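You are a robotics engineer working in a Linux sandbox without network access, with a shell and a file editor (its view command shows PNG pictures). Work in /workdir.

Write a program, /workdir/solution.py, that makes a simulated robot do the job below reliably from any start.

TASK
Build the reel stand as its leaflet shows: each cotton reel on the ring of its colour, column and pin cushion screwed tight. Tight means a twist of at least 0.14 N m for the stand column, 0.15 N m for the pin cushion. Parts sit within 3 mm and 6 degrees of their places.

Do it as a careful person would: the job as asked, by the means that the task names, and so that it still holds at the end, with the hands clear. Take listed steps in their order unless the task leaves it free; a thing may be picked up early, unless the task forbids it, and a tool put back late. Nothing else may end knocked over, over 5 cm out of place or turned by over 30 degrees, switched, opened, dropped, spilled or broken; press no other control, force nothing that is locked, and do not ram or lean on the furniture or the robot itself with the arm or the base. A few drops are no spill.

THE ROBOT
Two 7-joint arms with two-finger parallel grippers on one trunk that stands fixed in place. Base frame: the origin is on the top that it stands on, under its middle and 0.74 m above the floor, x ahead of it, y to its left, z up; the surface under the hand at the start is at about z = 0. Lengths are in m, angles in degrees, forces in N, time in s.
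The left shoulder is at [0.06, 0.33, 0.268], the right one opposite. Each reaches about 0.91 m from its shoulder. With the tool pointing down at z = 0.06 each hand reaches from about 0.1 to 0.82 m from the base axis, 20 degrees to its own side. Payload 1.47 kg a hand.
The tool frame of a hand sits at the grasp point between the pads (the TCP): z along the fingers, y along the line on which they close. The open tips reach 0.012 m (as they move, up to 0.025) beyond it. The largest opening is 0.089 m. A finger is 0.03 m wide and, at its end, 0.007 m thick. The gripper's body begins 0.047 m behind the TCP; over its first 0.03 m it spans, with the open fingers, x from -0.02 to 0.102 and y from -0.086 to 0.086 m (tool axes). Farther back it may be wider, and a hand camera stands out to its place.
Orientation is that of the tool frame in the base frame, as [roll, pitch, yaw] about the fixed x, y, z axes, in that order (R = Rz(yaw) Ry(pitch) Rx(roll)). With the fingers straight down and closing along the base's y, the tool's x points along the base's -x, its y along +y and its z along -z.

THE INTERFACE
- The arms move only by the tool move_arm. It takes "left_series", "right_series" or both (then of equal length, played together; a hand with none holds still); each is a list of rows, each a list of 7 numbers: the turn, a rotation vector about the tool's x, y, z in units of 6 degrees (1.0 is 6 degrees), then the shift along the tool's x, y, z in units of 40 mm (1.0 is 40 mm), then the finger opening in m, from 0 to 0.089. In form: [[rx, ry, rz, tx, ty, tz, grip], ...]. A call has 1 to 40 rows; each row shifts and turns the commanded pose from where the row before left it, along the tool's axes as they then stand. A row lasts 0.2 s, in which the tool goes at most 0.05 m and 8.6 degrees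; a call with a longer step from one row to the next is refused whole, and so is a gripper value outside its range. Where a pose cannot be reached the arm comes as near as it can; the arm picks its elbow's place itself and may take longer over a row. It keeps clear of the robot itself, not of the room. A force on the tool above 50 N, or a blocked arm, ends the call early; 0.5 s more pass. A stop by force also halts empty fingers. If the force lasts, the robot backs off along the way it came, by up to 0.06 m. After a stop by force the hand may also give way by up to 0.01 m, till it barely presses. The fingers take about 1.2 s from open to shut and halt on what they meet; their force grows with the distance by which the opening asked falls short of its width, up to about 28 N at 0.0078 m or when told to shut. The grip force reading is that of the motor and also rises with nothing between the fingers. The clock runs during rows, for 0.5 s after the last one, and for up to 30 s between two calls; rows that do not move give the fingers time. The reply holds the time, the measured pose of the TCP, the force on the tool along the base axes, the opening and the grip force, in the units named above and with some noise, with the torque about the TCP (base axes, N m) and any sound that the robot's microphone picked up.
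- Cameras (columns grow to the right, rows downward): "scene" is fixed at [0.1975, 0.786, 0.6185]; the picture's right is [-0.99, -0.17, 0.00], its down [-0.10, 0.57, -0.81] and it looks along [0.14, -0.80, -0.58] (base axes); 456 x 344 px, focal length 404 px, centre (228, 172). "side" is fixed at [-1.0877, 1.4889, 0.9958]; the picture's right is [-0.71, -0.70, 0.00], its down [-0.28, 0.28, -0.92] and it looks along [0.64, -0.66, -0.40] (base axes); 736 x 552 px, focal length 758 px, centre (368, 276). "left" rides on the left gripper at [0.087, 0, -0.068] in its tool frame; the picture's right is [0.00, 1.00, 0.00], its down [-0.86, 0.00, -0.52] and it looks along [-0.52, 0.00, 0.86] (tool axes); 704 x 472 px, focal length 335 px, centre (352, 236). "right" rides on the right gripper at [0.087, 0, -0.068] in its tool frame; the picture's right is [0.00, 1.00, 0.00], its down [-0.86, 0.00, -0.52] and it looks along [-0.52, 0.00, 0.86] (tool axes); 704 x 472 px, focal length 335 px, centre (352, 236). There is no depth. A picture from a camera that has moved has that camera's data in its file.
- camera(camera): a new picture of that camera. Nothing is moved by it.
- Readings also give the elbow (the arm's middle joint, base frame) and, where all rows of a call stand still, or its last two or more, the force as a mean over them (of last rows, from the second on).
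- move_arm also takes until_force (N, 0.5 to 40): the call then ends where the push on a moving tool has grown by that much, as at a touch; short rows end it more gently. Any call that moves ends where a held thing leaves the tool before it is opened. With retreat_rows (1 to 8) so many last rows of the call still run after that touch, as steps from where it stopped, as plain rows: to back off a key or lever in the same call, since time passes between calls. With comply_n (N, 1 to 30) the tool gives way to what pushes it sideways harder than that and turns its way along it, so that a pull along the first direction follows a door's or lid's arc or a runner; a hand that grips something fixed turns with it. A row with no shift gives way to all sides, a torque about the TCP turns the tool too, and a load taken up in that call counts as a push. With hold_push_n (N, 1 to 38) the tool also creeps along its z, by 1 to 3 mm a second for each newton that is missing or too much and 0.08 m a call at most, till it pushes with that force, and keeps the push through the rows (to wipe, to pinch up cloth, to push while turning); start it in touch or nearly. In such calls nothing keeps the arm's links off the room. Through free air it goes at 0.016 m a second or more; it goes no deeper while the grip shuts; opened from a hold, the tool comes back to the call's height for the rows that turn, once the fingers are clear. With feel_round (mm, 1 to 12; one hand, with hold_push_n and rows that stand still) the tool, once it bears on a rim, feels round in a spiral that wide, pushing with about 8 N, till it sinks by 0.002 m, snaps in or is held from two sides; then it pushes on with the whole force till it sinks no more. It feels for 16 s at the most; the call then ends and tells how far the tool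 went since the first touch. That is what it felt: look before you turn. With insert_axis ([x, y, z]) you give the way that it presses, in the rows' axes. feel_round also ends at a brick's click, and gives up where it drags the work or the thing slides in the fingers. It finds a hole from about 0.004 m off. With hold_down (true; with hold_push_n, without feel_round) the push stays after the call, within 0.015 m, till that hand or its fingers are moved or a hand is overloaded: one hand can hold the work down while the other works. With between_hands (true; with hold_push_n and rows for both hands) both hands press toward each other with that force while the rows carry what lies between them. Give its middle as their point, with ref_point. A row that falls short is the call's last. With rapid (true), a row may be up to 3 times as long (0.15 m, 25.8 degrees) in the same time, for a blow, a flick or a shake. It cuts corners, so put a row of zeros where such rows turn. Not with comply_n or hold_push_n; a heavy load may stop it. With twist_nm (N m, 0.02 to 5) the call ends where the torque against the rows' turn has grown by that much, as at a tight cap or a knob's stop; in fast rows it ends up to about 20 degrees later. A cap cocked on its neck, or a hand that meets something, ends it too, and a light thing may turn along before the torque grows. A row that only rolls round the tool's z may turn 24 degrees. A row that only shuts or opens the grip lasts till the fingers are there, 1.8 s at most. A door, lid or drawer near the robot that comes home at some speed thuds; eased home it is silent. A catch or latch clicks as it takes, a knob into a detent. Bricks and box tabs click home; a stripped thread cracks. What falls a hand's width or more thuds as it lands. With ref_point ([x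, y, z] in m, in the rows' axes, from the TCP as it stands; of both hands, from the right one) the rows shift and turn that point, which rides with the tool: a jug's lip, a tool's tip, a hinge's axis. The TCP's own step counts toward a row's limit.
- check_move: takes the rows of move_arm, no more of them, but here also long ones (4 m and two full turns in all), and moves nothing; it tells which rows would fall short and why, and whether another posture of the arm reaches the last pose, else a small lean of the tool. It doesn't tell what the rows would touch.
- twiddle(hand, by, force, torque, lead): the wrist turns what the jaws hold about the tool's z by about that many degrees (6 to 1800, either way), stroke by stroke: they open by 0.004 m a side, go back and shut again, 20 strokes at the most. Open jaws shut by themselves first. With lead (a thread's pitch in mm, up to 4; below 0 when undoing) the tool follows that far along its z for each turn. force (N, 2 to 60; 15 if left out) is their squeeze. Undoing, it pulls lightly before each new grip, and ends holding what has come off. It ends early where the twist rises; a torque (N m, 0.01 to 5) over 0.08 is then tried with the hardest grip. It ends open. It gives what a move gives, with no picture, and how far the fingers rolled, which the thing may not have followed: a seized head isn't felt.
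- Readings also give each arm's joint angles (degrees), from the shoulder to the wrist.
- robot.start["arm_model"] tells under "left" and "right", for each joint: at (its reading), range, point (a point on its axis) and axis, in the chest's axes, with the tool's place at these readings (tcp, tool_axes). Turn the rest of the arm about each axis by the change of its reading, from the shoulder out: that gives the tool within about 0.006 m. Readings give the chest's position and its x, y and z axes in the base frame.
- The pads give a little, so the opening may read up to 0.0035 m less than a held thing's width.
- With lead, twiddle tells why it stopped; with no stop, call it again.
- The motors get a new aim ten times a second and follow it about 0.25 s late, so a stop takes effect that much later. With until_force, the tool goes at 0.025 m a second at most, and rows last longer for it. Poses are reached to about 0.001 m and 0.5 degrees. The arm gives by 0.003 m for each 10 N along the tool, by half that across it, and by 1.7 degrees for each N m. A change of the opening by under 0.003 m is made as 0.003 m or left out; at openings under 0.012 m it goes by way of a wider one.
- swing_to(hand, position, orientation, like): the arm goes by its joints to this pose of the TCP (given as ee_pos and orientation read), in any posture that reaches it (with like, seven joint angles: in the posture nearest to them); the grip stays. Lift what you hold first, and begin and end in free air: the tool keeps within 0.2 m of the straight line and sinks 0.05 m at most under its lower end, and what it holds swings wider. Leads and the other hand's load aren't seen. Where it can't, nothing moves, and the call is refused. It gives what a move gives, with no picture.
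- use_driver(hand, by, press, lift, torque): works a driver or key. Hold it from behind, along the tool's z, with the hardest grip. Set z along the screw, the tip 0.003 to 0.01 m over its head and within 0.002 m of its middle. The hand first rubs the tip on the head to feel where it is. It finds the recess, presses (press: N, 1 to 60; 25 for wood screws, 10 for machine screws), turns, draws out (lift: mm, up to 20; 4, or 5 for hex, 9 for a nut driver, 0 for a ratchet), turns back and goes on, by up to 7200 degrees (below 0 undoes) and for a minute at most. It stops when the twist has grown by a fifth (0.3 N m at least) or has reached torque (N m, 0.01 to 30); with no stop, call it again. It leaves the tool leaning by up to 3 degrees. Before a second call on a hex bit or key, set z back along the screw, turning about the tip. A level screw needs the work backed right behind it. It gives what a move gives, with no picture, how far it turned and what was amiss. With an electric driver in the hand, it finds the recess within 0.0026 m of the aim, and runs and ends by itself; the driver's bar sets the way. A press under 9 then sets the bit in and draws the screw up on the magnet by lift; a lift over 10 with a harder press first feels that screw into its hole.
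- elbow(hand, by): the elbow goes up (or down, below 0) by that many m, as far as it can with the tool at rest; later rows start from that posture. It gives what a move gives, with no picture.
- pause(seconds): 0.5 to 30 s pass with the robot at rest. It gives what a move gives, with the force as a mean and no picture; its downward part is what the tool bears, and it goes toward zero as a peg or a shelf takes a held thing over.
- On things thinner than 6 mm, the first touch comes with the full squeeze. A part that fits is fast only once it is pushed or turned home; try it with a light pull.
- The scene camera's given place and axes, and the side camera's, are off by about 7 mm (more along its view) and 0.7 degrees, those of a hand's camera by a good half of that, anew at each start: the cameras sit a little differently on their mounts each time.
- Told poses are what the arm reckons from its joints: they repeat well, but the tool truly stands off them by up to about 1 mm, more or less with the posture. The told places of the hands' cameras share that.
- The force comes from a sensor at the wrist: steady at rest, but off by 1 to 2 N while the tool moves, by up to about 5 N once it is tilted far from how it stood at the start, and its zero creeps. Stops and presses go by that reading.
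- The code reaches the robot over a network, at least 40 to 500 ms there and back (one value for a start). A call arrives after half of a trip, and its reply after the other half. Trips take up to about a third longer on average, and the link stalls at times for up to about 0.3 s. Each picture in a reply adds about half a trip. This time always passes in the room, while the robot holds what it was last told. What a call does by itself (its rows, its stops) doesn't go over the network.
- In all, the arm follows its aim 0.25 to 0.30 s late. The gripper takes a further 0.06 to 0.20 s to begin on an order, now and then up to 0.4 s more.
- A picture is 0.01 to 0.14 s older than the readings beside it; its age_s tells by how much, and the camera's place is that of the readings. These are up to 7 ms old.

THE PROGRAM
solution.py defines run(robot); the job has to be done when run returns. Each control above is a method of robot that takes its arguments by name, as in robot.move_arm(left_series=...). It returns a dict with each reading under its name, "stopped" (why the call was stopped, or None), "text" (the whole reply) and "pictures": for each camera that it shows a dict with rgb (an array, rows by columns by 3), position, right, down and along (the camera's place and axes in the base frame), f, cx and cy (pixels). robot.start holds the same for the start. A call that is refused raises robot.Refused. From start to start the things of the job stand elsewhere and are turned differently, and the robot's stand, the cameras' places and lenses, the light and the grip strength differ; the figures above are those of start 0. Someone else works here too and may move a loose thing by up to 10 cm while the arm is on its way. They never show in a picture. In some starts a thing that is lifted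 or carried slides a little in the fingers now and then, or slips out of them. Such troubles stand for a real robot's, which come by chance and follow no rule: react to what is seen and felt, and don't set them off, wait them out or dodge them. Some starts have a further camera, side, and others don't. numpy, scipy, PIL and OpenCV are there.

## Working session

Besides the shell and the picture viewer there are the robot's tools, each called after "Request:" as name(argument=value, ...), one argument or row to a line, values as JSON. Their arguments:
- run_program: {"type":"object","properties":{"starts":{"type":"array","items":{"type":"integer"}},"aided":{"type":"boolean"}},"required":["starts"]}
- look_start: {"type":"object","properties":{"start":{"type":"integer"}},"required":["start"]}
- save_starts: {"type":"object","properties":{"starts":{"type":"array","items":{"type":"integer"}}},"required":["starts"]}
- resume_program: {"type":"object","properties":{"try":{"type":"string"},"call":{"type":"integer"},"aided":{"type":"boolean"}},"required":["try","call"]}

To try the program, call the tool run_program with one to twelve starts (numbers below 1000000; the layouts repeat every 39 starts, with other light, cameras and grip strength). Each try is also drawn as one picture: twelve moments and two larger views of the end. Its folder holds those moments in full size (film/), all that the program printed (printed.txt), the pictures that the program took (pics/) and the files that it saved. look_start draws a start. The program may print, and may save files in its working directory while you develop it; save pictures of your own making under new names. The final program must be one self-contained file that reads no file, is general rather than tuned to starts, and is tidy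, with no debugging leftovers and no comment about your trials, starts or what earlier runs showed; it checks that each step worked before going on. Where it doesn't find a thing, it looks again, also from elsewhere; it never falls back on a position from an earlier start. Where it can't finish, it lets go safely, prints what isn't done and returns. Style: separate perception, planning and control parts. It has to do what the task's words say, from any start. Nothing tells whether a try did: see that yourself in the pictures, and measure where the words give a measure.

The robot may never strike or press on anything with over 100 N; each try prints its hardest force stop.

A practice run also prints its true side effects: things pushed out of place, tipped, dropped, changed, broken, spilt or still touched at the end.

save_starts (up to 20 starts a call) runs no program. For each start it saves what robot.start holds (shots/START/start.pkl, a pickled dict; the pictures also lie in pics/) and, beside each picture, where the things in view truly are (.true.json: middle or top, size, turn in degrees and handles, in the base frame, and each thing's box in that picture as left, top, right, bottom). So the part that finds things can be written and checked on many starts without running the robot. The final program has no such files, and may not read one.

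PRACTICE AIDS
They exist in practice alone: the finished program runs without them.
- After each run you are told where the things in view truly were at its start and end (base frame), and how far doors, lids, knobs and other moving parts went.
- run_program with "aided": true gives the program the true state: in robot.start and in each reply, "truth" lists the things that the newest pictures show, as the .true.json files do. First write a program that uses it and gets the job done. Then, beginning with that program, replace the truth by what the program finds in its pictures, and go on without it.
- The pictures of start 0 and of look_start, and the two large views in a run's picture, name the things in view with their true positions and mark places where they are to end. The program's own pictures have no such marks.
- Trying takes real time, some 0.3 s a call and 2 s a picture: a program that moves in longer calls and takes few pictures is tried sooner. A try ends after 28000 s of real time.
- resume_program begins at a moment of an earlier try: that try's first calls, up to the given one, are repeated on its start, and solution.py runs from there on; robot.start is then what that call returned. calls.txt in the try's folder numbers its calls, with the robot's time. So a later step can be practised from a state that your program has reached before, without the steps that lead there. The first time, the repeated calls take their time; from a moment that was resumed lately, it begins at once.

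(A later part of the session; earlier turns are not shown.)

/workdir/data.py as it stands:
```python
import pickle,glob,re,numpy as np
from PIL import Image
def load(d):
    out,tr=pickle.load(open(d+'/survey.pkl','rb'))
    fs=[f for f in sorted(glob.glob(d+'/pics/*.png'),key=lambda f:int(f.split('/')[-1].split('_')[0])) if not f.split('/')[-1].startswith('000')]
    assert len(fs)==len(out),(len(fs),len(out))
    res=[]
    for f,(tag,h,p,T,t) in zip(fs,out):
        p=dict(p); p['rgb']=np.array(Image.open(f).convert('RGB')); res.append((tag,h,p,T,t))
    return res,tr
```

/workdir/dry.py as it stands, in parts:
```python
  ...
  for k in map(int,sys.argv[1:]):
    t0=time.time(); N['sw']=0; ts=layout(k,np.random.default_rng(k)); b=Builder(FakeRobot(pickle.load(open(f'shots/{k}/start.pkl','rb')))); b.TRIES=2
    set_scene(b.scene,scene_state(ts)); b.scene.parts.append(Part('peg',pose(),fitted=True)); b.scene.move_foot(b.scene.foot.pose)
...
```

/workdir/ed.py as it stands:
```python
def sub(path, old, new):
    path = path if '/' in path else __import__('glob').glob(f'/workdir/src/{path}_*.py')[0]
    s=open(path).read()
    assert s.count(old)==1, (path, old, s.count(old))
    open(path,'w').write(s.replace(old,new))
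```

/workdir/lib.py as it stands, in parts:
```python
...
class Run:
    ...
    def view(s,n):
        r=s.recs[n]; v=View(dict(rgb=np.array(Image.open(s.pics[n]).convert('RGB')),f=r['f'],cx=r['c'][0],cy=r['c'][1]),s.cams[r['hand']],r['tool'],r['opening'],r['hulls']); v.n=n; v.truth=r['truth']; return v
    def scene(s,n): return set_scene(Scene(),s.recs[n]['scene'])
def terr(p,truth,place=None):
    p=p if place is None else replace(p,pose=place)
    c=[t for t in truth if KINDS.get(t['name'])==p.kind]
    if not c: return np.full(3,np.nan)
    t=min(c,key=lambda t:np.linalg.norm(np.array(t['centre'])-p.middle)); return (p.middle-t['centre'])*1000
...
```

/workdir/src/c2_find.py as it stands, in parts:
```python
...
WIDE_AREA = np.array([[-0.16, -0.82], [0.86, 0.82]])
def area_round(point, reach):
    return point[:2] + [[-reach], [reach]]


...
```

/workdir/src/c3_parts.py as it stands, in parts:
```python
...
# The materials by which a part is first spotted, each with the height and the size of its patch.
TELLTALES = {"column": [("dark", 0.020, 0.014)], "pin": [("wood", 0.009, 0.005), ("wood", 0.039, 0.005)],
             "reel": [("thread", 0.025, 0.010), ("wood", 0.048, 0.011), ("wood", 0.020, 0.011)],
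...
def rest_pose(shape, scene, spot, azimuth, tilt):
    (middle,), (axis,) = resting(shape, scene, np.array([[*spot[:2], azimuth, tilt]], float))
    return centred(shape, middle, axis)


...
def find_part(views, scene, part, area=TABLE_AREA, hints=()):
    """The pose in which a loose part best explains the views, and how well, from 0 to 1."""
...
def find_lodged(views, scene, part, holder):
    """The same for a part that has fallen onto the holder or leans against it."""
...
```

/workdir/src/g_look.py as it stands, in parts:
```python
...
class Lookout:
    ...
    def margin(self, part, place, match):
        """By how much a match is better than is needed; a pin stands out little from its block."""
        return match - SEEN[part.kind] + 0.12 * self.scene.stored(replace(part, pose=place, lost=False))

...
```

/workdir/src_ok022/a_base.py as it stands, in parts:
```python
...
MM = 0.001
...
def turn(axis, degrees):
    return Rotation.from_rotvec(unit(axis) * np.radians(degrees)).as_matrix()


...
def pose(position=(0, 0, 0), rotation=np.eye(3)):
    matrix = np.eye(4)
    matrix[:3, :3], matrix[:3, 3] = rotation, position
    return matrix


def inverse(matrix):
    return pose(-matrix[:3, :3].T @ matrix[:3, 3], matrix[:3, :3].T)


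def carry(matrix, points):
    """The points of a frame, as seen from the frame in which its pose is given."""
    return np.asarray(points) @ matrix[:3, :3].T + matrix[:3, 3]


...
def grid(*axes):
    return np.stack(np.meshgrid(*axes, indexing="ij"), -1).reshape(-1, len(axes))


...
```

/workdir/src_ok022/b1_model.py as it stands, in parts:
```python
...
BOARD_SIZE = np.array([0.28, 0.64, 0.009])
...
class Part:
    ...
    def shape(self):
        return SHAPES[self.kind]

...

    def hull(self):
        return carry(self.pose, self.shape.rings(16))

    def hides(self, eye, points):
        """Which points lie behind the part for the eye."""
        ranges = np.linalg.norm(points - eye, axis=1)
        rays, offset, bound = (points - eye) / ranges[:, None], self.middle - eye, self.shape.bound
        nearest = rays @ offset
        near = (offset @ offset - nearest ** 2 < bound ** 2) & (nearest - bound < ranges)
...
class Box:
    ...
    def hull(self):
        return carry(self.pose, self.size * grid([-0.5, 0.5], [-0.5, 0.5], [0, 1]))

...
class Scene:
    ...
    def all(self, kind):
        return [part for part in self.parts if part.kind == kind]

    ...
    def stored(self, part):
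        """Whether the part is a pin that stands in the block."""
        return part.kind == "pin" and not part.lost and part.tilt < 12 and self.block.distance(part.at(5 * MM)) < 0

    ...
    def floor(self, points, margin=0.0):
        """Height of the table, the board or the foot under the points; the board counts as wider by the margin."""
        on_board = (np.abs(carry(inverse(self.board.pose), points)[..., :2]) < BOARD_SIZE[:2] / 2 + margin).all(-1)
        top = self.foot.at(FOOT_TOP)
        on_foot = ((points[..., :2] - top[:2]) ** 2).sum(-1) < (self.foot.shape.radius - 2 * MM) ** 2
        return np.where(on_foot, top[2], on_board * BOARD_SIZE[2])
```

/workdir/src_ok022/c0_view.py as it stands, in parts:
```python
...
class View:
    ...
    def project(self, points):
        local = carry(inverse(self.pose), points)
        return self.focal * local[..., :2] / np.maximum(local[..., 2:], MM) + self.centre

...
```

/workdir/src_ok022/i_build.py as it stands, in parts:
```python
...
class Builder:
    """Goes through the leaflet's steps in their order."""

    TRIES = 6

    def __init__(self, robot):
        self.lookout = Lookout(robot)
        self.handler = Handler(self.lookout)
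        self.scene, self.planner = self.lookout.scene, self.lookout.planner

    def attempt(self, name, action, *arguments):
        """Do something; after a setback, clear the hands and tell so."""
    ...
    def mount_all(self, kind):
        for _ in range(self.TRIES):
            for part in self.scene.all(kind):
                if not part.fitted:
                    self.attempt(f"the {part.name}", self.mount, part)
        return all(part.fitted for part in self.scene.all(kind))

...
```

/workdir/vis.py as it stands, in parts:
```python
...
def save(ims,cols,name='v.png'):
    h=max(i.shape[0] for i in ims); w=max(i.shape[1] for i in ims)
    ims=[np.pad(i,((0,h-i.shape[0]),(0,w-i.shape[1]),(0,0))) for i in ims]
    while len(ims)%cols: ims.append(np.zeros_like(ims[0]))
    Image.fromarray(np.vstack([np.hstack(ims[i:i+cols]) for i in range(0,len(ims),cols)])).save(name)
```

```bash
cd /workdir && export OMP_NUM_THREADS=1 OPENBLAS_NUM_THREADS=1 && cat > t_pinfp.py <<'EOF'
from lib import *
import re
ds=sorted(glob.glob('runs/02[13]_start*')+glob.glob('runs/019_start*'))
for d in ds[int(sys.argv[1])::2]:
    r=None; seen=set()
    for l in open(d+'/log.txt'):
        m=re.search(r'find pin for the (\w+) ring (?:\[(\d+), (\d+)\]|(\d+)\.\.(\d+)) \((.*?)\) m ([\d.]+)',l)
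        if not m: continue
        r=r or Run(d.split('/')[1]); close=bool(m[2]); a,b=(int(m[2]),int(m[3])) if close else (int(m[4]),int(m[5]))
        sc=r.scene(b); vs=[r.view(k) for k in range(a,b+1)]; p=[q for q in sc.all('pin') if q.colour==m[1]][0]
        T=[t for v in vs for t in v.truth if t['name']=='reel pin' and t['tilt']>20]
        if sc.stored(p) and not T or (close and sc.stored(p) and min(np.linalg.norm(p.middle-t['centre']) for t in T)>0.1 or (close and sc.stored(p) and float(m[7])<0.45)): continue
        key=(close,tuple((p.middle*50).round()),m[1])
        if key in seen: continue
        seen.add(key)
        old=np.array([float(x) for x in m[6].split(',')])/1000
        err=lambda x:min([np.linalg.norm(x-t['centre']) for t in T],default=1)*1000
        t=time.time(); p.lost=not close
        pl,s=find_part(vs,sc,p,area_round(p.middle,0.15),[p.middle]) if close else find_part(vs,sc,p,WIDE_AREA)
        print(d[5:],a,'close' if close else 'SWEEP','old e%.0f m%s'%(err(old),m[7]),'new e%.0f m%.2f'%(err(carry(pl,p.shape.middle)),s),'hint e%.0f'%err(p.middle),'%.0fs'%(time.time()-t),flush=True)
EOF
(python3 t_pinfp.py 0 > a.txt 2>&1 &); timeout 570 python3 t_pinfp.py 1 > b.txt 2>&1; sleep 25; cat a.txt b.txt | sed 's/_start/ /' | awk '{o=substr($6,2)+0; n=substr($9,2)+0; m=substr($10,2)+0; if (o>2||n>2||m<0.55) print}' | sort
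```

```text
021 417 66 close old e1000 m0.64 new e1000 m0.53 hint e1000 0s
021 419 72 close old e1000 m0.75 new e1000 m0.70 hint e1000 1s
021 422 76 close old e1000 m0.75 new e1000 m0.71 hint e1000 0s
021 423 74 close old e1000 m0.79 new e1000 m0.74 hint e1000 0s
021 424 69 close old e43 m0.09 new e6 m0.58 hint e38 0s
021 424 71 SWEEP old e34 m0.07 new e8 m0.68 hint e38 1s
021 425 41 close old e1000 m0.43 new e1000 m0.24 hint e1000 2s
021 425 67 SWEEP old e9 m0.68 new e0 m0.80 hint e44 1s
021 428 38 close old e1000 m0.74 new e1000 m0.67 hint e1000 0s
021 428 62 close old e1000 m0.76 new e1000 m0.65 hint e1000 0s
023 501 105 close old e1000 m0.61 new e1000 m0.57 hint e1000 0s
023 501 44 close old e19 m0.63 new e10 m0.59 hint e73 0s
023 501 44 close old e50 m0.00 new e20 m0.47 hint e50 0s
023 501 53 close old e15 m0.65 new e15 m0.49 hint e95 1s
023 501 74 close old e18 m0.67 new e6 m0.53 hint e18 0s
023 503 102 close old e1000 m0.47 new e1000 m0.33 hint e1000 2s
023 503 104 close old e1000 m0.47 new e1000 m0.36 hint e1000 2s
023 503 106 close old e1000 m0.48 new e1000 m0.38 hint e1000 2s
023 503 108 close old e1000 m0.39 new e1000 m0.30 hint e1000 2s
023 503 32 close old e1000 m0.00 new e1000 m0.00 hint e1000 0s
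023 503 59 close old e1000 m0.47 new e1000 m0.28 hint e1000 0s
023 503 63 SWEEP old e1000 m0.69 new e1000 m0.62 hint e1000 3s
023 503 77 close old e1000 m0.47 new e1000 m0.30 hint e1000 1s
023 503 79 close old e1000 m0.78 new e1000 m0.72 hint e1000 0s
023 503 88 close old e1000 m0.04 new e1000 m0.01 hint e1000 0s
023 503 90 SWEEP old e1000 m0.34 new e1000 m0.23 hint e1000 3s
023 505 32 close old e1000 m0.33 new e1000 m0.28 hint e1000 2s
023 505 60 close old e342 m0.55 new e289 m0.22 hint e341 2s
023 505 62 close old e15 m0.66 new e5 m0.67 hint e42 1s
023 505 64 close old e8 m0.64 new e1 m0.79 hint e15 0s
023 505 66 close old e343 m0.32 new e343 m0.06 hint e342 1s
023 505 70 SWEEP old e282 m0.74 new e624 m0.17 hint e237 5s
023 505 82 close old e69 m0.70 new e0 m0.82 hint e67 1s
023 505 86 close old e12 m0.63 new e10 m0.53 hint e70 0s
023 505 88 close old e3 m0.70 new e0 m0.77 hint e12 0s
023 505 95 close old e200 m0.72 new e200 m0.72 hint e200 0s
023 508 108 close old e14 m0.60 new e1 m0.83 hint e101 1s
023 508 34 close old e1000 m0.21 new e1000 m0.23 hint e1000 1s
023 508 64 close old e1000 m0.38 new e1000 m0.25 hint e1000 2s
023 508 66 SWEEP old e1000 m0.35 new e1000 m0.17 hint e1000 3s
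023 508 80 close old e1000 m0.47 new e1000 m0.21 hint e1000 1s
023 508 82 close old e1000 m0.48 new e1000 m0.19 hint e1000 2s
023 508 86 close old e1000 m0.49 new e1000 m0.22 hint e1000 2s
023 508 88 close old e1000 m0.46 new e1000 m0.24 hint e1000 2s
023 508 90 close old e1000 m0.67 new e1000 m0.67 hint e1000 0s
023 508 92 close old e1000 m0.33 new e1000 m0.32 hint e1000 2s
023 508 94 SWEEP old e1000 m0.35 new e1000 m0.17 hint e1000 3s
023 512 100 close old e1000 m0.51 new e1000 m0.50 hint e1000 2s
023 512 102 close old e1000 m0.47 new e1000 m0.42 hint e1000 3s
023 512 106 close old e1000 m0.53 new e1000 m0.51 hint e1000 2s
023 512 108 close old e1000 m0.60 new e1000 m0.39 hint e1000 2s
023 512 110 close old e116 m0.54 new e165 m0.38 hint e116 2s
023 512 32 close old e1000 m0.00 new e1000 m0.34 hint e1000 2s
023 512 67 SWEEP old e1000 m0.31 new e1000 m0.22 hint e1000 3s
023 512 98 close old e1000 m0.53 new e1000 m0.33 hint e1000 2s
023 516 38 close old e1000 m0.40 new e1000 m0.38 hint e1000 2s
023 516 59 close old e287 m0.57 new e309 m0.25 hint e288 2s
023 516 61 close old e466 m0.81 new e466 m0.79 hint e462 1s
023 516 72 close old e289 m0.47 new e259 m0.29 hint e289 1s
023 516 75 close old e290 m0.47 new e283 m0.17 hint e289 1s
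023 520 36 close old e1000 m0.00 new e1000 m0.00 hint e1000 0s
023 520 64 close old e7 m0.62 new e3 m0.54 hint e17 0s
023 520 69 close old e203 m0.80 new e203 m0.80 hint e197 0s
023 520 75 close old e10 m0.64 new e10 m0.61 hint e47 1s
```

```bash
cd /workdir && export OMP_NUM_THREADS=1 OPENBLAS_NUM_THREADS=1 && cat > t_tmp.py <<'EOF'
from lib import *
ims=[]
for d,n,at in (('023_start508',34,(0.415,-0.04,0.02)),('023_start508',64,(0.415,-0.04,0.02)),('023_start508',66,(0.415,-0.04,0.02)),('023_start508',70,(0.415,-0.04,0.02)),('023_start512',32,(0.40,0.17,0.02)),('023_start512',66,(0.40,0.17,0.02)),('023_start512',74,(0.40,0.17,0.02)),('023_start512',78,(0.40,0.17,0.02)),('023_start505',77,(0.42,0.22,0.02)),('023_start505',81,(0.42,0.22,0.02))):
    r=Run(d); v=r.view(n); c=v.project(np.array(at)); s=0.11*v.focal/np.linalg.norm(v.eye-at); k=140/s
    ims.append(cv2.warpAffine(v.rgb,np.array([[k,0,140-k*c[0]],[0,k,140-k*c[1]]]),(280,280),flags=cv2.INTER_CUBIC))
    print(d,n,[(t['centre'],t['tilt']) for t in v.truth if t['name']=='reel pin' and t['centre'][2]!=0.053 and t['tilt']>1])
Image.fromarray(np.vstack([np.hstack(ims[:5]),np.hstack(ims[5:])])).save('v.png')
EOF
python3 t_tmp.py; grep -E "red ring|SWEEP" runs/023_start508/log.txt | cut -c7-150 | head -30
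```

```text
023_start508 34 []
023_start508 64 []
023_start508 66 []
023_start508 70 []
023_start512 32 []
023_start512 66 []
023_start512 74 []
023_start512 78 []
023_start505 77 [([0.223, 0.004, 0.039], 90)]
023_start505 81 [([0.223, 0.004, 0.039], 90)]
c0 p0 SWEEP
c129 p33 find pin for the red ring [31, 32] (414.7,5.3,49.0) m 0.00 err(-0.3,0.3,-0.0) tilt 0/0
c129 p33 onmate pin for the red ring [31, 32] off (102.2,78.2,-4.1) m 0.53 err(-0.1,0.1,-0.1) tilt 0/0
c129 p33 PLAN pin for the red ring (414.9,5.1,48.9) t0 az-17 -> (None, 'left', 'cost 0.3 lean 0 open 0.022') dt 0
c132 p34 confirmed pin for the red ring err(1.5,0.0,-1.9) tilt 0/0 m 0.44
c137 p34 DROP pin for the red ring (419.8,-6.3,158.5)
c150 p36 find pin for the red ring [34, 35] (440.9,6.6,45.0) m 0.21 err(21.9,14.6,-24.0) tilt 1/0
c191 p45 find pin for the red ring [43, 44] (449.1,-24.4,44.8) m 0.52 err(31.1,-16.4,-24.2) tilt 1/0
c285 p66 find pin for the red ring [64, 65] (430.2,-14.4,45.1) m 0.38 err(12.2,-6.4,-23.9) tilt 2/0
c285 p66 onmate pin for the red ring [64, 65] off (99.3,79.7,-4.2) m 0.24 err(-5.8,14.5,-20.2) tilt 6/0
c285 p66 SWEEP
c325 p78 find pin for the red ring 66..77 (707.8,239.9,13.4) m 0.35 tilt 72
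c325 p78 onmate pin for the red ring 66..77 off (101.2,74.2,-4.3) m 0.32 err(-3.9,8.9,-20.3) tilt 8/0
c331 p80 find pin for the red ring [78, 79] (477.3,126.3,8.8) m 0.56 err(59.3,134.3,-60.2) tilt 91/0
c331 p80 onmate pin for the red ring [78, 79] off (99.6,75.5,-3.2) m 0.38 err(-5.5,10.3,-19.2) tilt 7/0
c337 p82 find pin for the red ring [80, 81] (476.7,125.6,11.6) m 0.47 err(58.7,133.6,-57.4) tilt 89/0
c337 p82 PLAN pin for the red ring (476.7,125.6,11.6) t89 az91 -> None dt 9
c344 p84 find pin for the red ring [82, 83] (477.6,126.1,10.1) m 0.48 err(59.6,134.1,-58.9) tilt 91/0
c344 p84 onmate pin for the red ring [82, 83] off (101.3,118.5,-4.0) m 0.22 err(-3.8,53.3,-20.0) tilt 0/0
c344 p84 PLAN pin for the red ring (477.6,126.1,10.1) t91 az89 -> None dt 11
c351 p86 find pin for the red ring [84, 85] (476.7,146.8,10.9) m 0.49 err(58.7,154.8,-58.1) tilt 92/0
c351 p86 onmate pin for the red ring [84, 85] off (103.7,117.0,-4.2) m 0.21 err(-1.4,51.8,-20.2) tilt 6/0
c351 p86 PLAN pin for the red ring (476.7,146.8,10.9) t92 az-89 -> None dt 16
c358 p88 find pin for the red ring [86, 87] (477.2,166.8,7.4) m 0.49 err(59.2,174.8,-61.6) tilt 86/0
c358 p88 PLAN pin for the red ring (477.2,166.8,7.4) t86 az-90 -> None dt 15
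c365 p90 find pin for the red ring [88, 89] (475.8,99.0,13.7) m 0.46 err(57.8,107.0,-55.3) tilt 90/0
c365 p90 onmate pin for the red ring [88, 89] off (102.7,156.0,-4.2) m 0.22 err(-2.4,90.8,-20.2) tilt 6/0
c372 p92 find pin for the red ring [90, 91] (422.7,-37.1,45.0) m 0.67 err(4.7,-29.1,-24.0) tilt 2/0
c372 p92 onmate pin for the red ring [90, 91] off (103.4,75.9,-4.3) m 0.48 err(-1.7,10.7,-20.3) tilt 6/0
c379 p94 find pin for the red ring [92, 93] (447.1,78.0,14.8) m 0.33 err(29.1,86.0,-54.2) tilt 87/0
```

View /workdir/v.png

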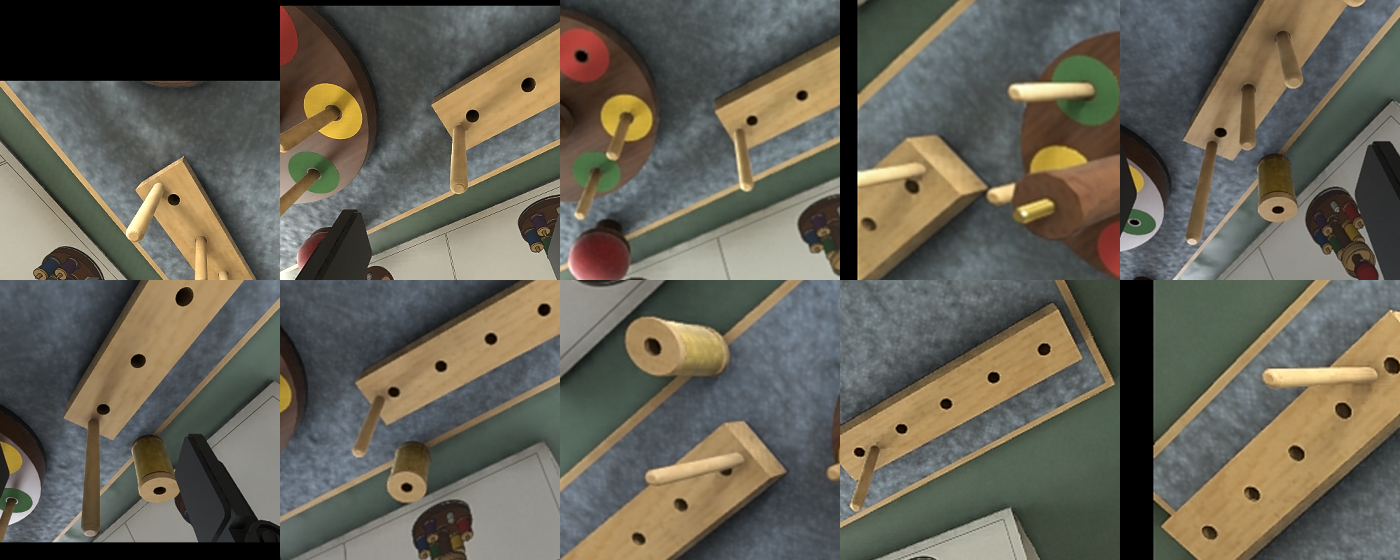

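```bash
cd /workdir && export OMP_NUM_THREADS=1 OPENBLAS_NUM_THREADS=1 && python3 - <<'EOF'
from ed import sub
sub('b1','''    def hull(self):
        return carry(self.pose, self.size * grid([-0.5, 0.5], [-0.5, 0.5], [0, 1]))
''','''    def hull(self):
        return carry(self.pose, self.size * grid([-0.5, 0.5], [-0.5, 0.5], [0, 1]))

    def top_under(self, points, margin=0.0):
        """Its top's height for points over it or within the margin of that, else zero."""
        over = (np.abs(carry(inverse(self.pose), points)[..., :2]) < self.size[:2] / 2 + margin).all(-1)
        return over * (self.pose[2, 3] + self.size[2])
''')
sub('b1','''        """Height of the table, the board or the foot under the points; the board counts as wider by the margin."""
        on_board = (np.abs(carry(inverse(self.board.pose), points)[..., :2]) < BOARD_SIZE[:2] / 2 + margin).all(-1)
''','''        """Height of the table, board, block or foot under the points; the board counts as wider by the margin."""
''')
sub('b1','''        return np.where(on_foot, top[2], on_board * BOARD_SIZE[2])''','''        return np.maximum.reduce([on_foot * top[2], self.board.top_under(points, margin),
                                  self.block.top_under(points, -1.5 * MM)])''')
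sub('c3','''"pin": [("wood", 0.009, 0.005), ("wood", 0.039, 0.005)],''','''"pin": [("wood", height, 0.005) for height in (0.009, 0.039, 0.08)],''')
sub('i','''        for _ in range(self.TRIES):
            for part in self.scene.all(kind):
                if not part.fitted:
                    self.attempt(f"the {part.name}", self.mount, part)
''','''        """A part that fails twice running is left until the others of its kind have had their turn."""
        for _ in range(self.ROUNDS):
            for part in self.scene.all(kind):
                any(part.fitted or self.attempt(f"the {part.name}", self.mount, part) for _ in range(2))
''')
sub('i','    TRIES = 6','    ROUNDS = 4')
sub('/workdir/dry.py','b.TRIES=2','b.ROUNDS=1')
EOF
cat > t_tmp.py <<'EOF'
from lib import *
for d,ns,col in (('023_start508',(34,35),'red'),('023_start508',(64,65),'red'),('023_start508',range(66,78),'red'),('023_start512',(32,33),'red'),('023_start512',(65,66),'red'),('023_start512',range(67,79),'red'),('023_start505',(32,33),'red'),('023_start505',range(70,82),'red'),('023_start503',(32,33),'red'),('023_start503',range(63,75),'red'),('023_start520',(36,37),'red'),('023_start516',(38,39),'yellow')):
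    r=Run(d); vs=[r.view(n) for n in ns]; sc=r.scene(vs[-1].n); p=[q for q in sc.all('pin') if q.colour==col][0]; T=[t for v in vs for t in v.truth]
    drop=[l for l in open(r.d+'/log.txt') if 'DROP pin' in l][0]; spot=np.array([float(x) for x in drop.split('(')[1].strip(')\n').split(',')])/1000
    if len(vs)==2:
        p.pose=rest_pose(p.shape,sc,spot,0,90); pl,s=find_part(vs,sc,p,area_round(p.middle,0.15),[p.middle])
    else: p.lost=True; pl,s=find_part(vs,sc,p,WIDE_AREA)
    out='%s %s m%.2f %s %s t%.0f'%(d,vs[0].n,s,(carry(pl,p.shape.middle)*1000).round(),terr(p,T,pl).round(1),replace(p,pose=pl).tilt)
    if len(vs)==2:
        t=time.time(); pl,s=find_lodged(vs,sc,p,sc.block); out+=' | lodged m%.2f %s %.0fs'%(s,terr(p,T,pl).round(1),time.time()-t)
    print(out,flush=True)
EOF
python3 t_tmp.py
```

```text
023_start508 34 m0.58 [419.  -8.  69.] [-0.2  0.2 -0.1] t0 | lodged m0.00 [ 2.6  1.4 -0.3] 13s
023_start508 64 m0.71 [418.  -8.  69.] [ 0.4  0.3 -0.5] t0 | lodged m0.69 [ 0.4  0.3 -4.2] 4s
023_start508 66 m0.65 [418.  -8.  69.] [ 0.1  0.1 -0.3] t0
023_start512 32 m0.74 [366. 160.  69.] [ 0.5  0.7 -0.1] t1 | lodged m0.70 [  0.8   0.6 -14.9] 13s
023_start512 65 m0.74 [366. 160.  69.] [ 0.5  0.6 -0.5] t0 | lodged m0.74 [ 0.5  0.6 -5.9] 4s
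023_start512 67 m0.62 [365. 160.  69.] [ 0.4  0.7 -0.1] t0
023_start505 32 m0.70 [396. 140.  69.] [0.3 0.8 0.3] t0 | lodged m0.70 [ 0.3  0.9 -0.7] 12s
023_start505 70 m0.63 [395. 140.  69.] [0.5 0.  0.1] t0
023_start503 32 m0.60 [399. 125.  69.] [ 0.3 -0.6 -0. ] t0 | lodged m0.00 [ 0.5 -4.  -1. ] 14s
023_start503 63 m0.63 [281. -39.  70.] [ 0.1 -2.6 -1.2] t1
023_start520 36 m0.55 [423. 138.  69.] [ 0.8  0.2 -0.4] t0 | lodged m0.00 [ 1.3 -4.8 -0.5] 13s
023_start516 38 m0.68 [426. 168.  69.] [ 0.   0.1 -0.3] t0 | lodged m0.65 [ 0.   0.1 -2.4] 9s
```

```bash
cd /workdir && ls && wc -l src/*.py && cat build.sh
```

```text
O006.pkl
S.pkl
__pycache__
a.txt
b.txt
build.sh
cal0.py
cases
col1.py
col2.py
data.py
dbg_way.py
dev0.py
dry.py
dry2.py
dryA.txt
dryB.txt
ed.py
exp
hue0.pkl
hue1.pkl
inhand0.pkl
inhand1.pkl
lib.py
m1.py
m2.py
m3.py
m4.py
m_scene.png
pics
rep.py
runs
shots
slides.pkl
solution.py
src
src_bak_ctx4
src_ctx7
src_ctx8
src_ok016
src_ok017
src_ok018
src_ok019
src_ok022
stA.txt
stB.txt
start0
stress.py
t_19.py
t_36.py
t_37.py
t_blk.py
t_case.py
t_cases.py
t_crop.py
t_dish.py
t_find.py
t_fix.py
t_flip.py
t_hold.py
t_hue.py
t_inhand.py
t_inhand2.py
t_kin.py
t_lodge.py
t_near.py
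t_p.py
t_pinfp.py
t_pins.py
t_reels.py
t_slide.py
t_survey.py
t_sw.py
t_tmp.py
t_w24.py
t_way.py
t_way2.py
tab.py
v.png
v2.png
vis.py
ways
x005.npy
x006.pkl
   103 src/a_base.py
    46 src/b0_hand.py
   294 src/b1_model.py
   148 src/c0_view.py
   191 src/c1_edges.py
   158 src/c2_find.py
   280 src/c3_parts.py
    95 src/d_kin.py
   182 src/e1_plan.py
   382 src/e2_grasp.py
   113 src/f_arm.py
   297 src/g_look.py
   226 src/h_handle.py
   107 src/i_build.py
  2622 total
#!/bin/bash
# usage: build.sh [exp file]   -> solution.py
cd /workdir
{ first=1; for f in src/*.py; do [ $first = 1 ] || printf '\n\n'; first=0; cat $f; done; if [ -n "$1" ]; then printf '\n\n'; cat exp/common.py "$@"; fi; } > solution.py
python3 -c "import ast;ast.parse(open('solution.py').read())"
```

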